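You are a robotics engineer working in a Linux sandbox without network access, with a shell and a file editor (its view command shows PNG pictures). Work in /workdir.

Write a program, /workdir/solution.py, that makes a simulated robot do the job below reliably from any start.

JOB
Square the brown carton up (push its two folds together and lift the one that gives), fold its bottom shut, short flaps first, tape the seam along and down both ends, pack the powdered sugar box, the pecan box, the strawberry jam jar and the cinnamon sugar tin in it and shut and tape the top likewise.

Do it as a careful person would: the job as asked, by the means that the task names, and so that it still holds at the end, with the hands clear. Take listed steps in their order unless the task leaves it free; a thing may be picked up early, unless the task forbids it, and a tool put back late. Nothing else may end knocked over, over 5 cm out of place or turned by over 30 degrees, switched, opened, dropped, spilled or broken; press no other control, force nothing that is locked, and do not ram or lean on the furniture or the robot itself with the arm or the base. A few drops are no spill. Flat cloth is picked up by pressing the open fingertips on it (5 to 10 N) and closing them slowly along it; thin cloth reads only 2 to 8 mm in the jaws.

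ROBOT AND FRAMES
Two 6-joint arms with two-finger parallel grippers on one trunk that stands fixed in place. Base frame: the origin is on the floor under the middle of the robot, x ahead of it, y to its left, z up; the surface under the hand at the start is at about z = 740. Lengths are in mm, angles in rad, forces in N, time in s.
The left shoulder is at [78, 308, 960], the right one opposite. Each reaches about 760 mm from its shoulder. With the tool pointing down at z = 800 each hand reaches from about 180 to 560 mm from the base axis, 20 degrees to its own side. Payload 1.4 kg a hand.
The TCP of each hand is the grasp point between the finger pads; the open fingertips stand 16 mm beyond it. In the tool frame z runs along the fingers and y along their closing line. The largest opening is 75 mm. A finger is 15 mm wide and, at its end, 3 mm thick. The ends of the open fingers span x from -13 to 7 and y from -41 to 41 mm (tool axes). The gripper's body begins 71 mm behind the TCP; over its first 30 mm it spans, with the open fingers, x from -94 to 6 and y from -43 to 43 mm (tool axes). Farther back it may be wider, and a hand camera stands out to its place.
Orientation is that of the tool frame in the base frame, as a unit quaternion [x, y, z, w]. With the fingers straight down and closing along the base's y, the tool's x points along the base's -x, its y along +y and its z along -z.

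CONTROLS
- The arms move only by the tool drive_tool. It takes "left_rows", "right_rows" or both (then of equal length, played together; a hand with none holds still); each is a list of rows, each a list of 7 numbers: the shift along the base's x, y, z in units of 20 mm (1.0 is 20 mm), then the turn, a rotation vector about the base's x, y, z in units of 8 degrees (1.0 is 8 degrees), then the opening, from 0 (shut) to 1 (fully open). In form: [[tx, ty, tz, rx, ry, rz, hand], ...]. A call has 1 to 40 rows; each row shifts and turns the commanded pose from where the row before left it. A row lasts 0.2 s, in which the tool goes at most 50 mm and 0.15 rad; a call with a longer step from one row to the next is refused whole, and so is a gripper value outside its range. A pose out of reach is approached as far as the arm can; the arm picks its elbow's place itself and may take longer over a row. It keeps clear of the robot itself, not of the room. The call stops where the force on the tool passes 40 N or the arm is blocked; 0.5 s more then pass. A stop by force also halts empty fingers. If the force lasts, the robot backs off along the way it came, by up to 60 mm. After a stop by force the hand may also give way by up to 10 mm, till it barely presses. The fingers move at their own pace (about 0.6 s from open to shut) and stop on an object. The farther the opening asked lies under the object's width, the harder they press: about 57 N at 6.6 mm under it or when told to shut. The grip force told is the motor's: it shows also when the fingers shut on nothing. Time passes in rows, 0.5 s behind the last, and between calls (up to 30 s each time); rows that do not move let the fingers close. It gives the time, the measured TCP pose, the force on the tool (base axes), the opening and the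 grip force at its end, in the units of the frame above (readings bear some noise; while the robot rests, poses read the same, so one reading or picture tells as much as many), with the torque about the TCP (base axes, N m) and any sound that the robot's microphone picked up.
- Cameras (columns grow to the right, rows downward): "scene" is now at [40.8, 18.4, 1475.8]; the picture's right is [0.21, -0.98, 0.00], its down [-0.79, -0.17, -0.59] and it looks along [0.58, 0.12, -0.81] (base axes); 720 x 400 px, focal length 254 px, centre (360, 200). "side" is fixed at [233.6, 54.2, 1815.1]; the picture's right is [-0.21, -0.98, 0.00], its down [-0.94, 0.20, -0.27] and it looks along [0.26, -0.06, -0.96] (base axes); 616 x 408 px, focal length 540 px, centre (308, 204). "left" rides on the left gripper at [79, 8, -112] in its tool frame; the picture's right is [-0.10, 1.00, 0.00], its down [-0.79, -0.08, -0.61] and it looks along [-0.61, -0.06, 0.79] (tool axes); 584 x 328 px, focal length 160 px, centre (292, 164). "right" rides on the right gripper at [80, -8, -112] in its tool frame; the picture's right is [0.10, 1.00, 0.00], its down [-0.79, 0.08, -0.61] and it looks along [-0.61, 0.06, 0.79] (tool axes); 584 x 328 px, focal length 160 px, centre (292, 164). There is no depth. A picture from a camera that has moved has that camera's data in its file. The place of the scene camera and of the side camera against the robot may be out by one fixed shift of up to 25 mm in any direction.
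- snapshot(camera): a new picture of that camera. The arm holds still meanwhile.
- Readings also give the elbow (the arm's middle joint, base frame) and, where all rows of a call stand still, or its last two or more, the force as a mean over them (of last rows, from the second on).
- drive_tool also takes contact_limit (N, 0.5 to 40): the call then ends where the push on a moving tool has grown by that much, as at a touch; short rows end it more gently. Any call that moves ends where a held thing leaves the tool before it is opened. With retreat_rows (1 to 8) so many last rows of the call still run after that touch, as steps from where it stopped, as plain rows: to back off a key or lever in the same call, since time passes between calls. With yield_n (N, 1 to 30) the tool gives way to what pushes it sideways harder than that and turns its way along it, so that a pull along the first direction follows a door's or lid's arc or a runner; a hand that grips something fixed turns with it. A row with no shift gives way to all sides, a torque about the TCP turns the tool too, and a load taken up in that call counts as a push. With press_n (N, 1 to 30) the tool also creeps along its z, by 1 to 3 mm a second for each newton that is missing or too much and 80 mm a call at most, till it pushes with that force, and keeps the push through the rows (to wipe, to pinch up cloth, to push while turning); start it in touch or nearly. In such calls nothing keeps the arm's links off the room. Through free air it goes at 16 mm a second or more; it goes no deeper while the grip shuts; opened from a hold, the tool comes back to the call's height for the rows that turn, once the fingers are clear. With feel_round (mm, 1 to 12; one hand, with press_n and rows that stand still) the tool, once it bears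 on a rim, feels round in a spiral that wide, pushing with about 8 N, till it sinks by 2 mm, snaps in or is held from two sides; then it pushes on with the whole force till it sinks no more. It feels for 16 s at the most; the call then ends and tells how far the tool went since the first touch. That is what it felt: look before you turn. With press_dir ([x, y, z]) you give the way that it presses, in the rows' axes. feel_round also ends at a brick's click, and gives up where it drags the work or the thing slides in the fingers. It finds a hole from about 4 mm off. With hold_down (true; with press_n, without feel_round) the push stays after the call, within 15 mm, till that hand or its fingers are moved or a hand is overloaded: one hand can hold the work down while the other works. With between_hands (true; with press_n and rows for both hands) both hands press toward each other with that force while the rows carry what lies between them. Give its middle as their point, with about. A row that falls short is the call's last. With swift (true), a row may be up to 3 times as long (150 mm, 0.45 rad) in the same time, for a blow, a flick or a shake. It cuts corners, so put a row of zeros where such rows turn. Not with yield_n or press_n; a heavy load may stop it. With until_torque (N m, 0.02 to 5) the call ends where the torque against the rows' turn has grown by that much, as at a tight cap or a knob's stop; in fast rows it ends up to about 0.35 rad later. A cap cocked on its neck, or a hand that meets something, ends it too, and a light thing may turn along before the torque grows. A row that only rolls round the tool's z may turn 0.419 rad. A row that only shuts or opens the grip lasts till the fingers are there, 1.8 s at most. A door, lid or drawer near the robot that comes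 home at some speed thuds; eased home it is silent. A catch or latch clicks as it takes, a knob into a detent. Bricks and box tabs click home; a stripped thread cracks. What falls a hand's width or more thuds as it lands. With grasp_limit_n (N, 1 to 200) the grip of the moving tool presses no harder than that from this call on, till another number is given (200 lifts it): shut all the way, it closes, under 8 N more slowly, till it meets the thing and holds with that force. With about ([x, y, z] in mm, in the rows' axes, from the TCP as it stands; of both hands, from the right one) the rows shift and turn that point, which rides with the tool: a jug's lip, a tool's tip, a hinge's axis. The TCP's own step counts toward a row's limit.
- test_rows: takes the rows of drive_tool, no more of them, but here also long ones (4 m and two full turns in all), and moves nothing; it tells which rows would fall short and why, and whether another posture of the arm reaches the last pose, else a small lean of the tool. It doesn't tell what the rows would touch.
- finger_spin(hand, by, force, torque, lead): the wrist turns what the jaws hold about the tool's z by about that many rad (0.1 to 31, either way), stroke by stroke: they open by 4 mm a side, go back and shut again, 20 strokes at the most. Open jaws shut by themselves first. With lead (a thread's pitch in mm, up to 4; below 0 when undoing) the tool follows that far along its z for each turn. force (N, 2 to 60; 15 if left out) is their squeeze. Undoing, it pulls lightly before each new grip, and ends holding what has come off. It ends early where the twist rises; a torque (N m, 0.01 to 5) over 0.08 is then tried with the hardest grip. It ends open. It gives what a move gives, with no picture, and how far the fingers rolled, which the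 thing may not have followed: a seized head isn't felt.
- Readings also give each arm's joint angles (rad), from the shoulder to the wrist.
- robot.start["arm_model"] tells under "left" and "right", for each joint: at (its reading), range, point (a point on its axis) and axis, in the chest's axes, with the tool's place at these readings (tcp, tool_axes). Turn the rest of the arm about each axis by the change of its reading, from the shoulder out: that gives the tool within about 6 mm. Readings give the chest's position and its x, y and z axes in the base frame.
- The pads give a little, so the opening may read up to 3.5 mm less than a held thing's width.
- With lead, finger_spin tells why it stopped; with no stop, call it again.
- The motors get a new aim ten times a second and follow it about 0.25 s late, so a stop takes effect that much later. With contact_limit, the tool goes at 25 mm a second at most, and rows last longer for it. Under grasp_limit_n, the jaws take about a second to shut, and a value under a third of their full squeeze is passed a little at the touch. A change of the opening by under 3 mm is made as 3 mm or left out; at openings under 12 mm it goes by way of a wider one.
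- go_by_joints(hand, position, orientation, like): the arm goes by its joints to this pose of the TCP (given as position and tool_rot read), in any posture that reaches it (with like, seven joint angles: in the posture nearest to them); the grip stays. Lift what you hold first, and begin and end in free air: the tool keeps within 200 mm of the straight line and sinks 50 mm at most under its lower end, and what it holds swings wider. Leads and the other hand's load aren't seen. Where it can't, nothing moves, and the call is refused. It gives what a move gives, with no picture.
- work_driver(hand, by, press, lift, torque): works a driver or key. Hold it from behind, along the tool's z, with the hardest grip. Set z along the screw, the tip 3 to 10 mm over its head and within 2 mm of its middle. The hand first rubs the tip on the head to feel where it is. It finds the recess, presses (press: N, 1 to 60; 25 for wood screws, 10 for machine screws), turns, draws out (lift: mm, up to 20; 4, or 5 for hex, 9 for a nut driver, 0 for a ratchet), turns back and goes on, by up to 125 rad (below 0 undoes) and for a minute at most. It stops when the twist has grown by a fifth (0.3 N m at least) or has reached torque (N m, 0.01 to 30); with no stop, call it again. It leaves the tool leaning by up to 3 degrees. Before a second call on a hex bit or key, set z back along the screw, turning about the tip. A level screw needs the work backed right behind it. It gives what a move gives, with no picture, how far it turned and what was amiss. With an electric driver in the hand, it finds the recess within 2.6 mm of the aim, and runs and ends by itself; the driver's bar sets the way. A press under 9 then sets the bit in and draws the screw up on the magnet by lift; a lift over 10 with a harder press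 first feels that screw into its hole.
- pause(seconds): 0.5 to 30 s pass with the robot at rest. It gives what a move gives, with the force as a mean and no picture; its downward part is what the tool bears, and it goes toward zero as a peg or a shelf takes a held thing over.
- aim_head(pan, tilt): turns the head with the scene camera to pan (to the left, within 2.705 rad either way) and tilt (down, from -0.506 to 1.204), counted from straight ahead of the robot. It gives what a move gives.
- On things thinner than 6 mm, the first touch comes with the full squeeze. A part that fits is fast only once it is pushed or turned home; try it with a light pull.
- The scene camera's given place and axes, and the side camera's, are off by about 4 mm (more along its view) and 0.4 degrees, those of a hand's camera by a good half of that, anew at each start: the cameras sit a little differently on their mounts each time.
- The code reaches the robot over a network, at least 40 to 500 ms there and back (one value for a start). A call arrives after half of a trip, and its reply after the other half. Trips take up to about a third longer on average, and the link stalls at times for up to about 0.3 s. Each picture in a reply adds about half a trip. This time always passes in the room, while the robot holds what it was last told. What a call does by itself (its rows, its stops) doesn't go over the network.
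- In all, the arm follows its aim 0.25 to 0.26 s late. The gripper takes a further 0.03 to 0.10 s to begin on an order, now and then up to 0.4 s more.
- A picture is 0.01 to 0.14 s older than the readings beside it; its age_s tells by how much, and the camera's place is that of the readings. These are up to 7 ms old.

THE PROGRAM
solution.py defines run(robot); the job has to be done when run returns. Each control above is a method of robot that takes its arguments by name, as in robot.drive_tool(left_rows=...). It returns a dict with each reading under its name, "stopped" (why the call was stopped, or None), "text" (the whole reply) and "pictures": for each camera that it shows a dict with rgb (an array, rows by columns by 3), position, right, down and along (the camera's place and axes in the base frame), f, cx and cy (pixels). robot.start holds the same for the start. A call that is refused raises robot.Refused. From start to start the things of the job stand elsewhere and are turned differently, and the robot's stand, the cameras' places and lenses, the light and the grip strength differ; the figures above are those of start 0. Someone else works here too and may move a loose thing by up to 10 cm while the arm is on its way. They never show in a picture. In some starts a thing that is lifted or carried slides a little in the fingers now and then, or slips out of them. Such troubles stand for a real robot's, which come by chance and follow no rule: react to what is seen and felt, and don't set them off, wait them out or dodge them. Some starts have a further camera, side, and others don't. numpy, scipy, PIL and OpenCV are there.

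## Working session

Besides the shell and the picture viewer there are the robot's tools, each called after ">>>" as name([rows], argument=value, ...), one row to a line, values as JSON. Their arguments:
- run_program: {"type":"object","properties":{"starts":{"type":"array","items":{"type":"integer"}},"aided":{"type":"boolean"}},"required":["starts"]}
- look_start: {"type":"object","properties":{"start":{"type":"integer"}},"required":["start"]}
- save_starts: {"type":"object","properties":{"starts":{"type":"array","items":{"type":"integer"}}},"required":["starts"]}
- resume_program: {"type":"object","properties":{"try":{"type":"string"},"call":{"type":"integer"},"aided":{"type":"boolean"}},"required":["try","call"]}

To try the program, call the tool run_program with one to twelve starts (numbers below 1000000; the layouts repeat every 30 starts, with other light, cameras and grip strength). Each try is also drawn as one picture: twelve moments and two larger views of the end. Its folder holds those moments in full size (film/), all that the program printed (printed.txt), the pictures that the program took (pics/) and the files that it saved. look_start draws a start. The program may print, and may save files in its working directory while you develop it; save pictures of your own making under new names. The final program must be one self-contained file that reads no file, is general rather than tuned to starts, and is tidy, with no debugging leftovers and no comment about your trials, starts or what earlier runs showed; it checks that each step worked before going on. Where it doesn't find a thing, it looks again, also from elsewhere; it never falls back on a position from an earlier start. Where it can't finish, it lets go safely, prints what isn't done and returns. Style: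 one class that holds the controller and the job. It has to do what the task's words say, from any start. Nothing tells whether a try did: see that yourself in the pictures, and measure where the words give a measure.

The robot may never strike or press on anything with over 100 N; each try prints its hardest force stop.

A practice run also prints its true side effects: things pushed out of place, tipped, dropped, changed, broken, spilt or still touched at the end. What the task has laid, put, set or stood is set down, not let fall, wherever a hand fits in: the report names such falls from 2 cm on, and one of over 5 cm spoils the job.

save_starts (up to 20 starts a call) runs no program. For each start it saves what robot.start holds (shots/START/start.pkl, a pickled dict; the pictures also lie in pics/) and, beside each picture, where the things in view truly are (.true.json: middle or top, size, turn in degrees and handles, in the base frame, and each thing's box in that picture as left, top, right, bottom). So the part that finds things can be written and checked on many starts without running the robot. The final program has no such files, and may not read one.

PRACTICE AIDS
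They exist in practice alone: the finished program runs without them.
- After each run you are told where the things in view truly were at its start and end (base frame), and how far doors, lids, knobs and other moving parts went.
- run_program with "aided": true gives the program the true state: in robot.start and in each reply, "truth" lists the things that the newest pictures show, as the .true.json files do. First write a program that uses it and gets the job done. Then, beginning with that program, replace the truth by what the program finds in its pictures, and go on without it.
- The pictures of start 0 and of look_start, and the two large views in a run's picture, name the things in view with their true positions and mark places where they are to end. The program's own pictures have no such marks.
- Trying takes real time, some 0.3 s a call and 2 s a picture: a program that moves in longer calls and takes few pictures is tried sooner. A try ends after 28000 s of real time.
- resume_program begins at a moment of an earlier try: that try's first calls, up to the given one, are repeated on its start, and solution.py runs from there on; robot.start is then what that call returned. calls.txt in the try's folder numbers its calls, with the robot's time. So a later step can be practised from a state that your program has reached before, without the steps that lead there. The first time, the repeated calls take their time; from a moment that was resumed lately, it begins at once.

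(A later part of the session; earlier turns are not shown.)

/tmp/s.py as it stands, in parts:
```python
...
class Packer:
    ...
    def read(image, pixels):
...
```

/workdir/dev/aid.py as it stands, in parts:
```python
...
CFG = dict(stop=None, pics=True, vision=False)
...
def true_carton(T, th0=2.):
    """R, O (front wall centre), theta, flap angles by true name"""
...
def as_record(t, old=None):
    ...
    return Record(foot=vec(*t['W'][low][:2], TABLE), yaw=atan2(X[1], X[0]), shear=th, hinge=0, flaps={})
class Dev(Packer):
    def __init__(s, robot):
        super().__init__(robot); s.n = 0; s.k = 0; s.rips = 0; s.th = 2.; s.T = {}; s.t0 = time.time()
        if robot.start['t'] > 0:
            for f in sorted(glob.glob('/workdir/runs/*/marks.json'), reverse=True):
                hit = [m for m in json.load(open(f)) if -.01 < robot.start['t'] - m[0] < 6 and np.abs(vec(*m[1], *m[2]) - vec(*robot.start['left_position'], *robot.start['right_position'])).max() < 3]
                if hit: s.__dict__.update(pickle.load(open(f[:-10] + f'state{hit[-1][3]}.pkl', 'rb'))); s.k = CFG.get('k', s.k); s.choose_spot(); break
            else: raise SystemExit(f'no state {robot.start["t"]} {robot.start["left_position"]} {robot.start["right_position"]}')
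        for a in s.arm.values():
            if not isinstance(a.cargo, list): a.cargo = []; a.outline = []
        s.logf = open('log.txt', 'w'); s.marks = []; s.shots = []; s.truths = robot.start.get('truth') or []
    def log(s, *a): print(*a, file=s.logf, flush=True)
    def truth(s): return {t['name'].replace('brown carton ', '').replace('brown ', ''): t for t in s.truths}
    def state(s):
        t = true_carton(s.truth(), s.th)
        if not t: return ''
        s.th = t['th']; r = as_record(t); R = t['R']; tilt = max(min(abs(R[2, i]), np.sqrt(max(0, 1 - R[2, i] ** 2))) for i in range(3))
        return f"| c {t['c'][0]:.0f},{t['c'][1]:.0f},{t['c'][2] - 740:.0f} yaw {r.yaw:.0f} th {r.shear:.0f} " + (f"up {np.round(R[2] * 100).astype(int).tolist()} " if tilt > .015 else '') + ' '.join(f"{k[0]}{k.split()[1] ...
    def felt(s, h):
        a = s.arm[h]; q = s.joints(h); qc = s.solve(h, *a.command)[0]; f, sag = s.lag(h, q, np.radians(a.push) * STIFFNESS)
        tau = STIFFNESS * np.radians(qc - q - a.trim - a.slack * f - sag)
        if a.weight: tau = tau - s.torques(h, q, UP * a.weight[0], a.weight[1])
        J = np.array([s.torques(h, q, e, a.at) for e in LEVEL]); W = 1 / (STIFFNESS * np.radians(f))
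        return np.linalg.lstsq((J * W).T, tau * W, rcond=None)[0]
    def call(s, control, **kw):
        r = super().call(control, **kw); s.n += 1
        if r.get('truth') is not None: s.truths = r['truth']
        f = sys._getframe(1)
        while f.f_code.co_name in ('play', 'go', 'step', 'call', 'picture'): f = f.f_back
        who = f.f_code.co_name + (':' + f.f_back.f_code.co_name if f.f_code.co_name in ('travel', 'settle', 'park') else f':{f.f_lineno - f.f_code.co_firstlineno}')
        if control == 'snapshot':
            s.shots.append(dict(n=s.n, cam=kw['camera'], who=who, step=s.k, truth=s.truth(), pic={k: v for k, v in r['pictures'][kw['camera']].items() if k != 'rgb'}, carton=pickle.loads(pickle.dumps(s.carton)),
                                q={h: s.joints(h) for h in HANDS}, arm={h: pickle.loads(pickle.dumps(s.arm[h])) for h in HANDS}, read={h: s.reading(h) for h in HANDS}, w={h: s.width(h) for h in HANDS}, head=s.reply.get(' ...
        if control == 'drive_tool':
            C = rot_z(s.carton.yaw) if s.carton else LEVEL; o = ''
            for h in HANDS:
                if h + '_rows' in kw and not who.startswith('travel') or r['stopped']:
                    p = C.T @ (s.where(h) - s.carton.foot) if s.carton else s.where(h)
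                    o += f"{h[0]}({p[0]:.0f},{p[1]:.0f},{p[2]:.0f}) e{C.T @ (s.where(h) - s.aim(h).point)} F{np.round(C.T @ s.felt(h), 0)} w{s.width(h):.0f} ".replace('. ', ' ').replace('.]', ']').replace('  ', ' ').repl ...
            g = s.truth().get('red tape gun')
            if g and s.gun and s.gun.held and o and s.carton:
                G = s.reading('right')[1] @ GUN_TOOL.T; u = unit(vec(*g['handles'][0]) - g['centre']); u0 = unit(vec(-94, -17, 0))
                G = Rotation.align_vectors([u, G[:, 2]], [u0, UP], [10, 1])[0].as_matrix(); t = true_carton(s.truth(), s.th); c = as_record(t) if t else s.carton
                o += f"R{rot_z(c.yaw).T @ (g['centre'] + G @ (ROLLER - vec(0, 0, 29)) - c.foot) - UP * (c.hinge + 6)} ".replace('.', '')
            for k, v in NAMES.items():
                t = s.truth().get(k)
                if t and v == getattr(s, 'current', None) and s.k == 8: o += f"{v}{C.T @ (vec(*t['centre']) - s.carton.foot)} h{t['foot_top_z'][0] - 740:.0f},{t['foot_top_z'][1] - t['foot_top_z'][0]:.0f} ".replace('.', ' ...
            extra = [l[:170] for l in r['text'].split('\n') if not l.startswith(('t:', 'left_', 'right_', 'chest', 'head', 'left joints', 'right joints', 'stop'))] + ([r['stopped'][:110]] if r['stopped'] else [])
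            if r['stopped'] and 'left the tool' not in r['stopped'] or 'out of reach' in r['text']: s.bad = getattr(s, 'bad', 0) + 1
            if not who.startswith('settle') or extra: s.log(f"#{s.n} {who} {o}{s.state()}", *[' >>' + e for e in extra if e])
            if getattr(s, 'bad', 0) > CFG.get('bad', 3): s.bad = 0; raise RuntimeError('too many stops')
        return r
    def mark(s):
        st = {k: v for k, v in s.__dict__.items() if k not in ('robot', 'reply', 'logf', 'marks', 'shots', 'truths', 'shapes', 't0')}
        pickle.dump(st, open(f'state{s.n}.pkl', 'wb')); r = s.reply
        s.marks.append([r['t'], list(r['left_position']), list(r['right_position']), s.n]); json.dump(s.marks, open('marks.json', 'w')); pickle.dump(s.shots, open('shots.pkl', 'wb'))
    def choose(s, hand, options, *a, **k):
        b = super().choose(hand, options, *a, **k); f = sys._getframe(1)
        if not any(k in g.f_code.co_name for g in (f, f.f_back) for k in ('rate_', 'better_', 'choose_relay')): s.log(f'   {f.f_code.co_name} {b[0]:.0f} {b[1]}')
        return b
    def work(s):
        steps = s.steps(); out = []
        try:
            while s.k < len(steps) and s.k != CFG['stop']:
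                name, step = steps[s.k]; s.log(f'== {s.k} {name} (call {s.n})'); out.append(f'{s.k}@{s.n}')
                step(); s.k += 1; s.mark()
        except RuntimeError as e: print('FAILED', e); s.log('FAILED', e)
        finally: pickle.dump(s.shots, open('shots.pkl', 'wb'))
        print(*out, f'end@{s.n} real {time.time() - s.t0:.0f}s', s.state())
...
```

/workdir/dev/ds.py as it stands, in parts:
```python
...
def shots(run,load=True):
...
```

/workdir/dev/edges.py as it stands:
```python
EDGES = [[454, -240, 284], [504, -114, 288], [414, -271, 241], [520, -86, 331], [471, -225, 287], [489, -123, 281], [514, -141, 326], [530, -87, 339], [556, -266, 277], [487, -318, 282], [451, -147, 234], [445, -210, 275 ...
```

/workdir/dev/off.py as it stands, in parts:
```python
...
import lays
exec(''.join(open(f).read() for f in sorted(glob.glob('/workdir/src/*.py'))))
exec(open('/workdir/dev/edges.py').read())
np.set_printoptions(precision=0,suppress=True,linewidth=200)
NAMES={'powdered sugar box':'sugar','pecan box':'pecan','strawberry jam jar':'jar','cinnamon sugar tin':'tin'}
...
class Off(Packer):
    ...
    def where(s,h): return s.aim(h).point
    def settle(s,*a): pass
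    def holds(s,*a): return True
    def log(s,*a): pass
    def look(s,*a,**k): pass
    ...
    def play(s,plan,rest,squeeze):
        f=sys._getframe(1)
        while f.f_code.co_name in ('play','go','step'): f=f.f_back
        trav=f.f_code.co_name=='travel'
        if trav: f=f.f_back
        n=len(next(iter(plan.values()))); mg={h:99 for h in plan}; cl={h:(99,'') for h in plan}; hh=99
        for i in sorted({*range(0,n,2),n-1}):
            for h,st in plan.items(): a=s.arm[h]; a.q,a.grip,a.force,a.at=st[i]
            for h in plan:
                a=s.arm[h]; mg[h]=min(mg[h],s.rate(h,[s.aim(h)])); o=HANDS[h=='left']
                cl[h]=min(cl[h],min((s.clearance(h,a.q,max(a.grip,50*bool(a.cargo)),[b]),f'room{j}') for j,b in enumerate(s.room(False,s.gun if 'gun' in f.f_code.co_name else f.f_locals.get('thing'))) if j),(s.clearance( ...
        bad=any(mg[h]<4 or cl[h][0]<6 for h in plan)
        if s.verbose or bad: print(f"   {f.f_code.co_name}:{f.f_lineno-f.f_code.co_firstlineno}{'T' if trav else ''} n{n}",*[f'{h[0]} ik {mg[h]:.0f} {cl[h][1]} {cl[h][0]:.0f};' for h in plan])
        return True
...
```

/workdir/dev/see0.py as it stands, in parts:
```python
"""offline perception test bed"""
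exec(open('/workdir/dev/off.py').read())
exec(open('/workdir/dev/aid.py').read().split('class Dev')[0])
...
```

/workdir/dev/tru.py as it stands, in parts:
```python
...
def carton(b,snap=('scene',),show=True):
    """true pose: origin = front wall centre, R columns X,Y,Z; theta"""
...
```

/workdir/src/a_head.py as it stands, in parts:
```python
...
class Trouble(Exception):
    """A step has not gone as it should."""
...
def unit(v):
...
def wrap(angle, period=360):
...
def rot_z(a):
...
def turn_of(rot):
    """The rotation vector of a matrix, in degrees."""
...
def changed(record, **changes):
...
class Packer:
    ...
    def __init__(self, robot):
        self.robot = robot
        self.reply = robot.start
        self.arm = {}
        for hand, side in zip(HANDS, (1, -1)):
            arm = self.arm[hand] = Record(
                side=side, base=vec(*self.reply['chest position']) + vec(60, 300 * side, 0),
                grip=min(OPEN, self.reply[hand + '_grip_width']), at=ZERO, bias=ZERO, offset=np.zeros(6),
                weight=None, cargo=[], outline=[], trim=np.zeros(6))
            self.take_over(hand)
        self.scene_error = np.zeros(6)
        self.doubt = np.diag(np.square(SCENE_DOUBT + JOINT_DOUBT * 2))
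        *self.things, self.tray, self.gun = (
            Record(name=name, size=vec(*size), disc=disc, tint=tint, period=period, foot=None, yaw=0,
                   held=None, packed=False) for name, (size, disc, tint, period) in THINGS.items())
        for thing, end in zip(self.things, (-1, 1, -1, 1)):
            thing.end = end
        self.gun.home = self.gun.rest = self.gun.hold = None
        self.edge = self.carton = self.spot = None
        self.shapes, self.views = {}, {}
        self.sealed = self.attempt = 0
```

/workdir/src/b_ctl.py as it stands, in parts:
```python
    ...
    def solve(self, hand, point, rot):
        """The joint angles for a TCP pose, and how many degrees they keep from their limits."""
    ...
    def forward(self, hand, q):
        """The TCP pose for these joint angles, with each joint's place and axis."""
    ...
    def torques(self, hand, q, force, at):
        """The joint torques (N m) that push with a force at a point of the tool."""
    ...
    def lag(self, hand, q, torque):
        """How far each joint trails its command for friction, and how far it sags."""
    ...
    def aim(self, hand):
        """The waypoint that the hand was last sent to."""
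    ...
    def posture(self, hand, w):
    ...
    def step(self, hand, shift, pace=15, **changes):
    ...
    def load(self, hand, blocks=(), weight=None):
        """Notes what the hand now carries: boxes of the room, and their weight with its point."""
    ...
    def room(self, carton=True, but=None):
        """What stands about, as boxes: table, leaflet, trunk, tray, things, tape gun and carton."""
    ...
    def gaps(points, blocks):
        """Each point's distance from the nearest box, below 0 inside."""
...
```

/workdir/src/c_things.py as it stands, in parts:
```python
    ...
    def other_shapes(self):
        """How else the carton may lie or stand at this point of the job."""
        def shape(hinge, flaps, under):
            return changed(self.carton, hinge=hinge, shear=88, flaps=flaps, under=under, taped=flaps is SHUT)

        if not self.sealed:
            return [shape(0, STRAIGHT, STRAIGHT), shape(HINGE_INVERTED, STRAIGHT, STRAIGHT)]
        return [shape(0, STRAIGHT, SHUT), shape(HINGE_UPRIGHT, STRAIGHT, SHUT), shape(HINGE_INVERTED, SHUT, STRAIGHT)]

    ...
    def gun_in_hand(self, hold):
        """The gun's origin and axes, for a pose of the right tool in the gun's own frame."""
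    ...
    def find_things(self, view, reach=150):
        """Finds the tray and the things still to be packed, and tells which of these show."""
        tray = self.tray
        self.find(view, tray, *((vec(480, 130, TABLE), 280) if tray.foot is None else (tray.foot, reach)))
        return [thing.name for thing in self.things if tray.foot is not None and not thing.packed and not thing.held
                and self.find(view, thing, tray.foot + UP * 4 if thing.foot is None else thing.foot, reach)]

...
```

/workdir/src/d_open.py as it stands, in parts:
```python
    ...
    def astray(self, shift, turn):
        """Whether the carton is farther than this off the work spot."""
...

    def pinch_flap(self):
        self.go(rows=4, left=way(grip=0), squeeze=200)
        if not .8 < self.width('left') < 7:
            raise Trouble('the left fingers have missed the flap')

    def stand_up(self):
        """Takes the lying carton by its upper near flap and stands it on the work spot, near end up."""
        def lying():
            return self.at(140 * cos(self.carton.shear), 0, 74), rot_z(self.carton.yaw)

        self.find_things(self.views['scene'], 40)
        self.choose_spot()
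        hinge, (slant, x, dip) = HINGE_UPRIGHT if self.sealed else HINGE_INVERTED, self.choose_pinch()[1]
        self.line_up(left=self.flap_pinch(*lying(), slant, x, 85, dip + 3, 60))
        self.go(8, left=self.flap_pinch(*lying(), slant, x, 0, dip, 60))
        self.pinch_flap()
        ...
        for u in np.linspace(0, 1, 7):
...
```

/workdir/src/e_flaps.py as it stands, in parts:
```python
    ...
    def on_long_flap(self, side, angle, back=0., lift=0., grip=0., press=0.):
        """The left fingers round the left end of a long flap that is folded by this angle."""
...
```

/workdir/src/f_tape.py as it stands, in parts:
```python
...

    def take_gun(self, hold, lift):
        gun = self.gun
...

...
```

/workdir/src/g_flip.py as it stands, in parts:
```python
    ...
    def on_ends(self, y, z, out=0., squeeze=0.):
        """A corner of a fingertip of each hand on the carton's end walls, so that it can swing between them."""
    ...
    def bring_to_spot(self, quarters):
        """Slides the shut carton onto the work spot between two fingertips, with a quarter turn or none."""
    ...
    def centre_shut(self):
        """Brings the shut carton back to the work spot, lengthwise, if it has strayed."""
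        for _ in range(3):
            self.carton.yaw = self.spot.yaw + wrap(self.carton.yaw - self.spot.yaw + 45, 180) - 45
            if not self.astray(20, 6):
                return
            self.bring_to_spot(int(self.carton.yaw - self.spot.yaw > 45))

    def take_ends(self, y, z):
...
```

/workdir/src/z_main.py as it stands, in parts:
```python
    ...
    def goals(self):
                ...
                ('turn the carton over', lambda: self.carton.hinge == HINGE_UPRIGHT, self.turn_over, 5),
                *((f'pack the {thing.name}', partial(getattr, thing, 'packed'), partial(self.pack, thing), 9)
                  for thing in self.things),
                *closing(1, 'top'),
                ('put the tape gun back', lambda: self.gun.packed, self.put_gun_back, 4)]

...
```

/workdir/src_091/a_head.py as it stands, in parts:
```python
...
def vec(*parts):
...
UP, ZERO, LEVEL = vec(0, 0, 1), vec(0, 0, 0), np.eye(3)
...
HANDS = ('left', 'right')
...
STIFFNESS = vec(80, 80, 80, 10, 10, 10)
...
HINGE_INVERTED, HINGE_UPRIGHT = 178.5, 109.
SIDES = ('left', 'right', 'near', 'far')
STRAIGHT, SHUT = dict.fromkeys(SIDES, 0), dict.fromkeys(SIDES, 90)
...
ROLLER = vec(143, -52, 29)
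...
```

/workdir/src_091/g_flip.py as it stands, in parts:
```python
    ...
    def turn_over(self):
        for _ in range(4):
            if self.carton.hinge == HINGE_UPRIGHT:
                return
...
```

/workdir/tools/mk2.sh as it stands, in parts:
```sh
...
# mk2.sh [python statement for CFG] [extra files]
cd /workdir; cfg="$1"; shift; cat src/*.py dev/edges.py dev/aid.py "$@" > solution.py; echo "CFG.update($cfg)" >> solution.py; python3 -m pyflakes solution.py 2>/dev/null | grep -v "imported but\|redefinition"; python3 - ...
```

```bash
cd /workdir && python3 - <<'E'
def sub(f,a,b,n=1):
    s=open(f).read(); assert s.count(a)>=1,(f,a); open(f,'w').write(s.replace(a,b) if n==0 else s.replace(a,b,n))
sub('src/c_things.py','''        if not self.sealed:
            return [shape(0''','''        if any(thing.done for thing in self.things):
            return []
        if not self.sealed:
            return [shape(0''')
import glob
for f in glob.glob('src/*.py'):
    s=open(f).read(); s=s.replace('thing.packed','thing.done').replace('gun.packed','gun.done').replace('packed=False','done=False').replace("thing, 'packed'","thing, 'done'"); open(f,'w').write(s)
s=open('dev/aid.py').read()
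head=s[:s.index('class Dev(')]
open('dev/aid.py','w').write(head+'''class Dev(Packer):
    def __init__(s, robot):
        super().__init__(robot); s.n = 0; s.th = 2.; s.t0 = time.time(); s.current = ''; s.tried = {}; s.c0 = time.process_time()
        if robot.start['t'] > 0:
            for f in sorted(glob.glob('/workdir/runs/*/marks.json'), reverse=True):
                hit = [m for m in json.load(open(f)) if -.01 < robot.start['t'] - m[0] < 31 and np.abs(vec(*m[1], *m[2]) - vec(*robot.start['left_position'], *robot.start['right_position'])).max() < 3]
                if hit: s.__dict__.update(pickle.load(open(f[:-10] + f'state{hit[-1][3]}.pkl', 'rb'))); break
            else: raise SystemExit(f'no state {robot.start["t"]} {robot.start["left_position"]} {robot.start["right_position"]}')
        s.logf = open('log.txt', 'w'); s.marks = []; s.shots = []; s.truths = robot.start.get('truth') or []; s.out = []
        if CFG.get('fresh', True): s.tried = {}
    def log(s, *a): print(*a, file=s.logf, flush=True)
    def truth(s): return {t['name'].replace('brown carton ', '').replace('brown ', ''): t for t in s.truths}
    def state(s):
        t = true_carton(s.truth(), s.th)
        if not t: return ''
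        s.th = t['th']; r = as_record(t); R = t['R']; tilt = max(min(abs(R[2, i]), np.sqrt(max(0, 1 - R[2, i] ** 2))) for i in range(3))
        fl = ' '.join(f"{k[0]}{k.split()[1][0].upper()}={v:.0f}" for k, v in sorted(t['fl'].items(), key=lambda x: x[0].split()[::-1]) if abs(v) > 2.5 and not (abs(v - 90) < 1.5 and (s.sealed and 'bottom' in k or s.carton and s.carton.taped)))
        return f"| c {t['c'][0]:.0f},{t['c'][1]:.0f},{t['c'][2] - 740:.0f} yaw {r.yaw:.0f} th {r.shear:.0f} " + (f"up {np.round(R[2] * 100).astype(int).tolist()} ".replace(' ', '') + ' ' if tilt > .03 else '') + fl
    def felt(s, h):
        a = s.arm[h]; q = s.joints(h); qc = s.solve(h, *a.command)[0] + a.offset; f, sag = s.lag(h, q, np.radians(a.push) * STIFFNESS)
        tau = STIFFNESS * np.radians(qc - q - a.trim - a.slack * f - sag)
        if a.weight: tau = tau - s.torques(h, q, UP * a.weight[0], a.weight[1])
        J = np.array([s.torques(h, q, e, a.at) for e in LEVEL]); W = 1 / (STIFFNESS * np.radians(f))
        return np.linalg.lstsq((J * W).T, tau * W, rcond=None)[0]
    def true_roller(s):
        g = s.truth().get('red tape gun'); t = true_carton(s.truth(), s.th)
        if not (g and s.gun.held and t): return ''
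        G = s.gun_in_hand(s.gun.hold)[1]; u = unit(vec(*g['handles'][0]) - g['centre']); u0 = unit(vec(-94, -17, 0))
        G = Rotation.align_vectors([u, G[:, 2]], [u0, UP], [10, 1])[0].as_matrix(); c = as_record(t, s.carton)
        return 'R' + I(rot_z(c.yaw).T @ (g['centre'] + G @ (ROLLER - vec(0, 0, 29)) - c.foot) - UP * (c.hinge + 6)) + ' '
    def rel(s, h): return I(rot_z(s.carton.yaw).T @ (s.where(h) - s.carton.foot) - UP * (s.carton.hinge + 6) * (s.gun.held == h)) if s.carton else I(s.where(h))
    def call(s, control, **kw):
        r = super().call(control, **kw); s.n += 1
        if r.get('truth') is not None: s.truths = r['truth']
        f = sys._getframe(1)
        while f.f_code.co_name in ('play', 'go', 'step', 'call', 'picture', 'between', 'roll', 'look', '<listcomp>'): f = f.f_back
        who = f.f_code.co_name + (':' + f.f_back.f_code.co_name if f.f_code.co_name in ('travel', 'settle', 'park', 'line_up', 'let_go') else f':{f.f_lineno - f.f_code.co_firstlineno}')
        if control == 'snapshot':
            s.shots.append(dict(n=s.n, cam=kw['camera'], who=who, step=s.current, truth=s.truth(), pic={k: v for k, v in r['pictures'][kw['camera']].items() if k != 'rgb'}, head=s.reply.get('head pan, tilt'),
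                                state=pickle.dumps({k: getattr(s, k) for k in ('arm', 'carton', 'gun', 'things', 'tray', 'scene_error', 'doubt', 'sealed', 'edge', 'spot')}), reply={k: v for k, v in s.reply.items() if k not in ('pictures', 'truth', 'text', 'arm_model')}))
        if control == 'drive_tool':
            C = rot_z(s.carton.yaw) if s.carton else LEVEL; o = ''
            for h in HANDS:
                if h + '_rows' in kw and not who.startswith('travel') or r['stopped']: o += f"{h[0]}{s.rel(h)} e{I(C.T @ (s.where(h) - s.aim(h).point))} F{I(C.T @ s.felt(h))} w{s.width(h):.0f} "
            if o: o += s.true_roller()
            for k, v in NAMES.items():
                t = s.truth().get(k)
                if t and k in s.current: o += f"{v}{I(C.T @ (vec(*t['centre']) - s.carton.foot))} h{t['foot_top_z'][0] - 740:.0f},{t['foot_top_z'][1] - t['foot_top_z'][0]:.0f} "
            extra = [l[:170] for l in r['text'].split('\\n') if not l.startswith(('t:', 'left_', 'right_', 'chest', 'head', 'left joints', 'right joints', 'stop'))] + ([r['stopped'][:110]] if r['stopped'] else [])
            if not who.startswith(('settle', 'line_up', 'travel')) or extra or who.startswith('travel') and CFG.get('travels'): s.log(f"#{s.n} {who} {o}{s.state()}", *[' >>' + e for e in extra if e])
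        return r
    def measure(s, *a, **k):
        v, s.fits = super().measure(*a, **k); return v, s.fits
    def look(s, *hands, **k):
        before = {h: s.where(h) for h in hands}; out = super().look(*hands, **k); c = s.carton; t = true_carton(s.truth(), s.th); C = rot_z(c.yaw)
        o = f'  #{s.n} look ' + ' '.join(f'{n[0]}{100 * f.share:.0f}' for n, f in s.fits.items()) + ' ' + ''.join(f'{h[0]}{s.rel(h)}d{I(C.T @ (s.where(h) - before[h]))} ' for h in hands) + s.true_roller()
        if t:
            r = as_record(t, c); o += f'err{I([*(C.T @ (c.foot - r.foot))[:2], wrap(c.yaw - r.yaw, 180), c.shear - r.shear])} ' + ('WRONG SHAPE ' if r.hinge != c.hinge else '')
            if c.hinge and r.hinge: o += ' '.join(f'{n[0]}={c.flaps[n]:.0f}/{r.flaps[n]:.0f}' for n in SIDES if abs(c.flaps[n] - r.flaps[n]) > 7 or n in k.get('flaps', ()))
        else: o += f'c{I([*c.foot[:2], c.yaw, c.shear, c.hinge])} {I(c.flaps.values())}'
        s.log(o); return out
    def find(s, view, thing, middle, reach):
        ok = super().find(view, thing, middle, reach); t = s.truth().get(thing.name.replace('tape', 'red tape'))
        if view.name != 'scene' or not ok or thing.name in s.current or t and np.linalg.norm(thing.foot[:2] - t['centre'][:2]) > 25:
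            s.log(f'  #{s.n} find {view.name[0]} {thing.name[:5]} {s.seen.score:.2f}', I([*(thing.foot[:2] - t['centre'][:2]), wrap(thing.yaw - t['yaw'], thing.period or .01), s.seen.values[3]]) if ok and t else '')
        return ok
    def check_hold(s):
        a = super().check_hold(); s.log(f'  #{s.n} hold', I(s.gun.hold.point - TAPING_HOLD.point), I(turn_of(s.gun.hold.rot @ TAPING_HOLD.rot.T))); return a
    def tape_shows(s, *a, **k):
        t = super().tape_shows(*a, **k); s.log('   tape', a[0], k, ''.join('.#'[int(x)] for x in t)); return t
    def mark(s):
        st = {k: v for k, v in s.__dict__.items() if k not in ('robot', 'reply', 'logf', 'marks', 'shots', 'truths', 'shapes', 't0', 'c0', 'out', 'views', 'fits', 'seen')}
        pickle.dump(st, open(f'state{s.n}.pkl', 'wb')); r = s.reply
        s.marks.append([r['t'], list(r['left_position']), list(r['right_position']), s.n]); json.dump(s.marks, open('marks.json', 'w'))
    def choose(s, hand, options, *a, **k):
        b = super().choose(hand, options, *a, **k); f = sys._getframe(1)
        if not any(k in g.f_code.co_name for g in (f, f.f_back) for k in ('rate_', 'better_', 'choose_relay')) and b[0] < 9: s.log(f'   {f.f_code.co_name} {b[0]:.0f} {b[1]}')
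        return b
    def back_off(s):
        s.log('!! TROUBLE', sys.exc_info()[1]); s.troubles = getattr(s, 'troubles', 0) + 1; s.out[-1] += '!'; super().back_off()
    def take_step(s, name, step):
        if CFG['stop'] and CFG['stop'] in name or getattr(s, 'troubles', 0) > CFG.get('bad', 7): raise StopIteration
        s.current = name; s.log(f'== {name} {s.attempt} (call {s.n})'); w = name.split(); s.out.append(f"{w[0][:2]}{w[2][:2] if len(w) > 2 else ''}@{s.n}")
        super().take_step(name, step); s.mark()
    def work(s):
        s.troubles = 0
        try: super().work()
        except StopIteration: pass
        finally: pickle.dump(s.shots, open('shots.pkl', 'wb')); print(*s.out, f'end@{s.n} real {time.time() - s.t0:.0f}s cpu {time.process_time() - s.c0:.0f}', s.state())
def I(v): return '(' + ','.join(str(int(round(x))) for x in v) + ')'
def run(robot): Dev(robot).work()
''')
sub('tools/mk2.sh','dev/edges.py ','')
sub('src/d_open.py',"self.find_things(self.views['scene'], 40)","self.find_things(self.picture('scene'), 40)")
sub('dev/off.py',"    def holds(s,*a): return True\n","")
E
cat > dev/dry.py <<'E'
"""dry run of the job's code paths on an ideal robot: catches crashes, reach and clearance"""
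exec(open('/workdir/dev/off.py').read())
class Dry(Off):
    def call(s,*a,**k): return s.reply
    def joints(s,h): return s.arm[h].q if hasattr(s.arm[h],'q') else super().joints(h)
    def width(s,h):
        f=sys._getframe(1); n=f.f_code.co_name
        return 3 if n=='pinch_flap' else 22 if n=='take_gun' else f.f_locals['thing'].size[0] if n=='pick' else s.arm[h].grip
    def picture(s,*a,**k): return None
    def find(s,*a): return True
    def look_at(s,*a): return 0
    def check_hold(s): return 0
    def face_work(s,*a): pass
    def look(s,*a,**k): s.carton=changed(s.carton,flaps=dict(s.carton.flaps))
    def tape_shows(s,cam,xs=(),end=0): return np.array([True]*12 if not end and len(xs)<5 else [s.tp>1]*6+[s.tp>0]*6 if not end else [s.tp>(end<0)])
    def roll_end(s,h): super().roll_end(h); s.tp+=1
    def push_folds(s,*a):
        super().push_folds(*a); s.carton.foot=s.carton.foot
    def take_step(s,name,step):
        if 'long' in name: s.tp=0
        s.stage=name; print(name,s.attempt) if s.verbose else 0; step()
for st in map(int,sys.argv[1:]):
    print('start',st); P=Dry(st); P.work()
E
time python3 dev/dry.py 0 1 2>&1 | tail -70
```

```text
   stow:13 n4 r ik 25 carton -0;
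   stow:14 n26 r ik 23 carton 1;
   pick:17 n6 l ik 15 room3 4;
   stow:6 n18 r ik 29 carton -1;
   stow:7 n7 r ik 45 carton -1;
   stow:8 n4 r ik 52 carton -3;
   stow:13 n4 r ik 54 carton -4;
   stow:14 n26 r ik 27 carton 0;
   pick:17 n6 l ik 10 room3 4;
   stow:6 n18 r ik 23 carton -1;
   stow:7 n7 r ik 23 carton -1;
   stow:8 n4 r ik 23 carton -1;
   stow:13 n4 r ik 23 carton -2;
   stow:14 n26 r ik 22 carton -1;
   roll_long:7 n26 l ik 12 carton 1;
   fold_longs:4T n15 r ik 54 carton 6;
   leave_long:1 n4 l ik 13 carton 1;
   leave_long:2 n6 l ik 15 room2 -13;
   line_up:4T n18 l ik 19 room2 -11;
   line_up:7 n1 l ik 33 room2 -11;
   roll_long:5 n7 l ik 35 room2 -10;
   pinch_flap:1 n4 l ik 45 room2 5;
   roll_long:7 n26 l ik 17 room2 5;
   leave_long:1 n4 l ik 17 carton 1;
   between:1 n21 l ik 36 carton -2; r ik 30 carton 1;
   let_go:3 n9 l ik 54 room2 22; r ik 43 carton 6;
   between:1 n7 l ik 59 room2 24; r ik 51 carton 6;
   bring_to_spot:9 n4 l ik 67 carton 24; r ik 55 carton 6;
   between:1 n1 l ik 67 carton 24; r ik 55 carton 6;
   let_go:3 n9 l ik 54 room2 22; r ik 43 carton 6;
   between:1 n7 l ik 59 room2 24; r ik 51 carton 6;
   bring_to_spot:9 n4 l ik 67 carton 24; r ik 55 carton 6;
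   between:1 n1 l ik 67 carton 24; r ik 55 carton 6;
   let_go:3 n9 l ik 54 room2 22; r ik 43 carton 6;
   between:1 n7 l ik 59 room2 24; r ik 51 carton 6;
   bring_to_spot:9 n4 l ik 67 carton 24; r ik 55 carton 6;
   between:1 n1 l ik 67 carton 24; r ik 55 carton 6;
   let_go:3 n9 l ik 54 room2 22; r ik 43 carton 6;
   bring_gun:3T n28 r ik -8 room2 -3;
   line_up:4T n27 l ik -95 room2 35;
   line_up:7 n1 r ik -3 room2 -3; l ik -93 table 40;
   line_up:7 n1 r ik -3 room2 -3; l ik -93 table 40;
   line_up:7 n1 r ik -3 room2 -3; l ik -93 table 40;
   line_up:17 n1 r ik -3 room2 -3; l ik -93 table 40;
   roll:2 n6 r ik -1 room2 -0; l ik -92 table 40;
   roll_end:5 n3 r ik 6 room2 19; l ik -87 table 40;
   roll:2 n4 r ik 7 room2 23; l ik -95 table 40;
   roll_end:9 n7 r ik 9 room2 3;
   roll_end:10 n8 r ik 8 room2 -5; l ik -92 table 40;
   roll_end:11 n11 r ik -22 room2 3; l ik -97 table 40;
   line_up:7 n2 r ik -12 room2 56;
   roll:2 n12 r ik -7 room2 60;
   roll:2 n4 r ik -11 room2 51;
   roll:2 n16 r ik -2 room2 51;
   roll_seam:8 n26 r ik -38 room2 30;
   set_gun:4T n25 r ik -34 room2 31;
   line_up:4T n34 l ik -100 room2 22;
   between:1 n7 l ik 59 room2 24; r ik 51 carton 6;
   bring_to_spot:9 n4 l ik 67 carton 24; r ik 55 carton 6;
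   between:1 n1 l ik 67 carton 24; r ik 55 carton 6;
   let_go:3 n9 l ik 54 room2 22; r ik 43 carton 6;
   between:1 n7 l ik 59 room2 24; r ik 51 carton 6;
   bring_to_spot:9 n4 l ik 67 carton 24; r ik 55 carton 6;
   between:1 n1 l ik 67 carton 24; r ik 55 carton 6;
   let_go:3 n9 l ik 54 room2 22; r ik 43 carton 6;
   between:1 n7 l ik 59 room2 24; r ik 51 carton 6;
   bring_to_spot:9 n4 l ik 67 carton 24; r ik 55 carton 6;
   between:1 n1 l ik 67 carton 24; r ik 55 carton 6;
   let_go:3 n9 l ik 54 room2 22; r ik 43 carton 6;
The carton is packed, and taped at both ends.
real	0m22.680s
user	0m22.678s
sys	0m0.059s
```

```bash
cd /workdir && python3 - <<'E'
def sub(f,a,b,n=1):
    s=open(f).read(); assert s.count(a)>=1,(f,a); open(f,'w').write(s.replace(a,b) if n==0 else s.replace(a,b,n))
sub('src/g_flip.py','''            self.carton.yaw = self.spot.yaw + wrap(self.carton.yaw - self.spot.yaw + 45, 180) - 45
            if not self.astray(20, 6):
                return
            self.bring_to_spot(int(self.carton.yaw - self.spot.yaw > 45))
''','''            self.carton.yaw = self.spot.yaw + wrap(self.carton.yaw - self.spot.yaw, 180)
            if not self.astray(20, 6):
                return
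            self.bring_to_spot(int(abs(self.carton.yaw - self.spot.yaw) > 45))
        raise Trouble('the carton does not come to the work spot')
''')
sub('src/g_flip.py','''        for _ in range(3):
            self.carton.yaw = self.spot''','''        for _ in range(4):
            self.carton.yaw = self.spot''')
sub('dev/off.py',"bad=any(mg[h]<4 or cl[h][0]<6 for h in plan)","bad=any(mg[h]<4 or cl[h][0]<(-5 if cl[h][1]=='carton' else 3) for h in plan)")
E
python3 dev/dry.py 0 1 24 2>&1 | uniq | tail -70; cat dev/x7.py | head -40; cat runs/091_start24/printed.txt | head -40
```

```text
start 0
   take_ends:2T n25 l ik 40 room2 -5;
   between:1 n4 l ik 37 room2 -15; r ik 38 carton 32;
   line_up:7 n1 l ik 37 room2 -15; r ik 43 carton 32;
   between:1 n6 l ik 37 room2 -13; r ik 45 carton 7;
   take_ends:6 n6 l ik 37 room2 -4; r ik 50 carton 7;
   between:1 n15 l ik 38 room2 -6; r ik 41 carton 7;
   between:1 n6 l ik 43 room2 -8; r ik 43 carton 7;
   between:1 n7 l ik 40 room2 -6; r ik 49 carton 7;
   between:1 n12 l ik 32 room2 -5; r ik 37 carton 20;
   stow:8 n4 r ik 59 carton -7;
   stow:13 n4 r ik 59 carton -8;
Not done: pack the pecan box; pack the strawberry jam jar; pack the cinnamon sugar tin; fold the short top flaps; fold the long top flaps; tape the top; put the tape gun back
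start 1
   take_ends:2T n25 l ik 40 room2 -5;
   between:1 n4 l ik 37 room2 -15; r ik 38 room9 22;
   line_up:7 n1 l ik 37 room2 -15; r ik 43 room9 22;
   between:1 n6 l ik 37 room2 -13; r ik 45 carton 7;
   take_ends:6 n6 l ik 37 room2 -4; r ik 50 carton 7;
   between:1 n15 l ik 38 room2 -6; r ik 41 carton 7;
   between:1 n6 l ik 43 room2 -8; r ik 43 carton 7;
   between:1 n7 l ik 40 room2 -6; r ik 49 carton 7;
   between:1 n12 l ik 32 room2 -5; r ik 37 room9 12;
   stow:8 n4 r ik 59 carton -7;
   stow:13 n4 r ik 59 carton -8;
   leave_long:2 n6 l ik 15 room2 -13;
   line_up:4T n18 l ik 19 room2 -11;
   line_up:7 n1 l ik 33 room2 -11;
   roll_long:5 n7 l ik 35 room2 -10;
The carton is packed, and taped at both ends.
start 24
   line_up:4T n9 r ik -6 room8 13;
   line_up:7 n1 l ik 23 room5 49; r ik -6 room8 13;
   line_up:7 n4 l ik 22 room3 22; r ik -2 room8 3;
   skim:2 n6 l ik 21 table 8; r ik 3 room8 3;
   skim:4 n9 l ik 12 table 8; r ik 5 room8 -9;
   carry:2 n5 l ik 12 table 8; r ik 18 room8 -5;
   carry:2 n9 l ik 13 table 8; r ik 18 room8 -8;
   carry:2 n16 l ik 13 table 8; r ik 18 room8 -8;
   line_up:4T n9 r ik 24 room2 -4;
   line_up:7 n1 l ik 9 carton 38; r ik 30 room2 -4;
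   between:1 n7 l ik 11 carton 8; r ik 30 room2 -4;
   take_ends:2T n26 l ik 39 room2 -5;
   between:1 n4 l ik 37 room2 -13; r ik 35 carton 32;
   line_up:7 n1 l ik 37 room2 -13; r ik 42 carton 32;
   between:1 n6 l ik 37 room2 -11; r ik 43 carton 7;
   take_ends:6 n6 l ik 37 room2 -3; r ik 49 carton 7;
   between:1 n15 l ik 37 room2 -6; r ik 33 carton 7;
   between:1 n6 l ik 42 room2 -8; r ik 34 carton 7;
   between:1 n7 l ik 39 room2 -8; r ik 41 carton 7;
   between:1 n12 l ik 32 room2 -4; r ik 33 room9 14;
Traceback (most recent call last):
  File "/workdir/dev/dry.py", line 23, in <module>
    print('start',st); P=Dry(st); P.work()
                                  ~~~~~~^^
  File "<string>", line 1876, in work
  File "/workdir/dev/dry.py", line 21, in take_step
    s.stage=name; print(name,s.attempt) if s.verbose else 0; step()
                                                             ~~~~^^
  File "<string>", line 1801, in pack
  File "<string>", line 1749, in relay
  File "<string>", line 55, in rot_z
  File "<string>", line 35, in cos
TypeError: must be real number, not NoneType
def run(robot):
    P=Packer(robot); out=[]; shown=0
    for hand,sd in (('left',1),('right',-1)):
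      for heading,tilt,cam in ((-60,85,30),(-60,85,120),(-60,50,120),(-40,0,140),(-40,0,50),(-90,85,0),(-20,85,70)) if sd>0 else ((60,30,-120),(20,10,-70),(60,0,60)):
        for y in (150,0,-130):
          for z in (790,860,930,1000):
            p0,R0=P.reading(hand); R=tool(heading,tilt,cam); q0=P.joints(hand); p=vec(460,y*sd,z); q1,m=P.solve(hand,p,R)
            while m<1 and p[0]>330: p=p-vec(20,0,0); q1,m=P.solve(hand,p,R)
            if m<1: continue
            poses=[P.forward(hand,q0+(q1-q0)*u)[:2] for u in np.linspace(0,1,7)[1:]]; poses[2]=(poses[2][0]+UP*0,poses[2][1])
            for k in range(1,33):
                if P.solve(hand,p-vec(10*k,0,0),R)[1]<-4: break
                poses.append((p-vec(10*k,0,0),R))
            rows=[]; a,A=p0,R0
            for b,B in poses: rows.append([*map(float,(b-a)/20),*map(float,turn_of(B@A.T)/8),1.]); a,A=b,B
            try: r=robot.test_rows(**{hand+'_rows':rows})
            except robot.Refused as e: print(e); continue
            out.append((hand,poses,r['text']))
            if 'body' in r['text'] and shown<2: shown+=1; print(r['text'][:400])
    pickle.dump(out,open('body.pkl','wb'))
left hand would fall short: row 16, 17, 18, 19, 20, 21, 22, 23, 24 (row 16: the arm would meet the robot's body; short by 4.0 mm and 0.0 rad; no clear posture reaches the last pose from here; it does with the tool turned by [0.297, 0.209, -0.367] rad about the base axes)
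left hand would fall short: row 28, 29, 30, 31, 32, 33, 34, 35, 36, 37, 38 (row 28: the arm would meet the robot's body; short by 5.0 mm and 0.0 rad; no clear posture reaches the last pose from here)
```

```bash
cd /workdir && cat > dev/t16.py <<'E'
exec(open('/workdir/dev/off.py').read())
import re
P=Off(24); B=P.room()[2:3]
def parts(hand,q):
    point,rot,places,axes=P.forward(hand,q); pts=point+P.shape(hand,75)[1]@rot.T; fore=np.linspace(places[2],places[3],7)
    g=P.gaps(fore,B); return f'hand {P.gaps(pts,B).min():.0f} fore {g.min()-42:.0f}@{g.argmin()} {fore[g.argmin()]} wr {P.gaps(places[3:4],B)[0]-42:.0f} {P.gaps((places[4]+axes[4]*62)[None],B)[0]-42:.0f} {places[4]+axes[4]*62}'
for hand,poses,text in pickle.load(open('runs/091_start24/body.pkl','rb')):
    m=re.search(r"\(row (\d+): the arm would meet the robot's body",text)
    if m and int(m[1])>6: print(hand[0],parts(hand,P.solve(hand,*poses[int(m[1])-1])[0]))
P.carton=Record(foot=P.spot.foot,yaw=P.spot.yaw,hinge=HINGE_INVERTED,flaps=SHUT)
print('ends',parts('left',P.posture('left',P.on_ends(-22,84,25)['left'])[0]))
P.carton.hinge=HINGE_UPRIGHT
print('long',parts('left',P.posture('left',P.on_long_flap(-1,0,60))[0]))
E
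python3 dev/t16.py
```

```text
l hand 21 fore -24@5 [197.  64. 922.] wr 7 20 [242. -13. 936.]
l hand -12 fore -42@6 [135.  80. 925.] wr -42 -12 [161.   5. 980.]
l hand -12 fore 3@6 [127.  81. 995.] wr 3 58 [ 151.    5. 1050.]
l hand -11 fore 120@0 [ -99.  413. 1112.] wr 129 124 [ 185.  212. 1116.]
l hand 34 fore 108@0 [ -80.  449. 1100.] wr 197 196 [ 148.  206. 1188.]
l hand -10 fore -14@6 [161. 134. 978.] wr -14 -0 [211.  52. 978.]
l hand -12 fore 56@6 [ 128.  138. 1048.] wr 56 56 [ 166.   49. 1048.]
l hand -10 fore -13@6 [170.   9. 979.] wr -13 -5 [205. -82. 978.]
l hand -12 fore 57@6 [ 136.   10. 1049.] wr 57 55 [ 161.  -83. 1047.]
l hand -5 fore 55@6 [ 234.  122. 1030.] wr 55 55 [277.  77. 956.]
l hand -6 fore 115@6 [ 224.  122. 1100.] wr 115 73 [ 266.   76. 1026.]
l hand -5 fore 55@6 [ 234.  -28. 1030.] wr 55 41 [263. -83. 956.]
l hand -6 fore 115@6 [ 224.  -28. 1100.] wr 115 62 [ 251.  -84. 1026.]
l hand 5 fore 54@6 [ 232.  116. 1030.] wr 54 52 [274.  71. 956.]
l hand -6 fore 108@6 [ 172.  116. 1100.] wr 108 38 [ 204.   63. 1026.]
l hand 5 fore 54@6 [ 232.  -34. 1030.] wr 54 38 [260. -89. 956.]
l hand -6 fore 108@6 [ 172.  -34. 1100.] wr 108 35 [ 191.  -92. 1026.]
l hand 24 fore -26@5 [196.  83. 924.] wr 5 21 [243.  10. 936.]
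l hand -11 fore -14@6 [ 21.  80. 978.] wr -14 8 [   4.  -12. 1000.]
l hand 0 fore 56@6 [  21.   80. 1048.] wr 56 78 [   4.  -12. 1070.]
l hand 85 fore -40@3 [182.   1. 929.] wr 71 37 [ 232. -122.  866.]
l hand 15 fore -35@4 [178.  -6. 957.] wr 1 0 [ 222. -122.  936.]
l hand -11 fore -21@6 [ 18. -46. 971.] wr -21 10 [   7. -137. 1002.]
l hand 0 fore 52@6 [   9.  -47. 1044.] wr 52 79 [  -4. -139. 1071.]
r hand -10 fore 29@6 [ 180. -210. 1021.] wr 29 37 [ 251. -156.  985.]
r hand -12 fore 99@6 [ 151. -214. 1091.] wr 99 70 [ 217. -152. 1056.]
r hand -12 fore 168@6 [ 133. -216. 1160.] wr 168 135 [ 193. -148. 1127.]
r hand -10 fore 29@6 [ 189.  -71. 1020.] wr 29 23 [234.   8. 987.]
r hand -12 fore 98@6 [ 162.  -73. 1090.] wr 98 67 [ 199.   10. 1057.]
r hand -10 fore 30@6 [ 195.   57. 1020.] wr 30 17 [226. 141. 987.]
r hand -12 fore 99@6 [ 167.   56. 1091.] wr 99 65 [ 193.  143. 1056.]
r hand -1 fore 41@6 [ 210. -127. 1027.] wr 41 37 [258. -72. 963.]
r hand -12 fore 105@6 [ 163. -127. 1097.] wr 105 42 [ 199.  -66. 1032.]
r hand -1 fore 42@6 [ 214.   23. 1027.] wr 42 23 [244.  87. 962.]
r hand -12 fore 105@6 [ 165.   24. 1097.] wr 105 39 [ 187.   90. 1030.]
r hand -1 fore 43@6 [ 215.  154. 1027.] wr 43 17 [238. 220. 961.]
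r hand -12 fore 105@6 [ 166.  155. 1097.] wr 105 38 [ 182.  222. 1030.]
ends hand 5 fore -13@6 [206.   3. 964.] wr -13 30 [248. -83. 973.]
long hand -2 fore -10@6 [191.  43. 980.] wr -10 52 [ 228.  -30. 1031.]
```

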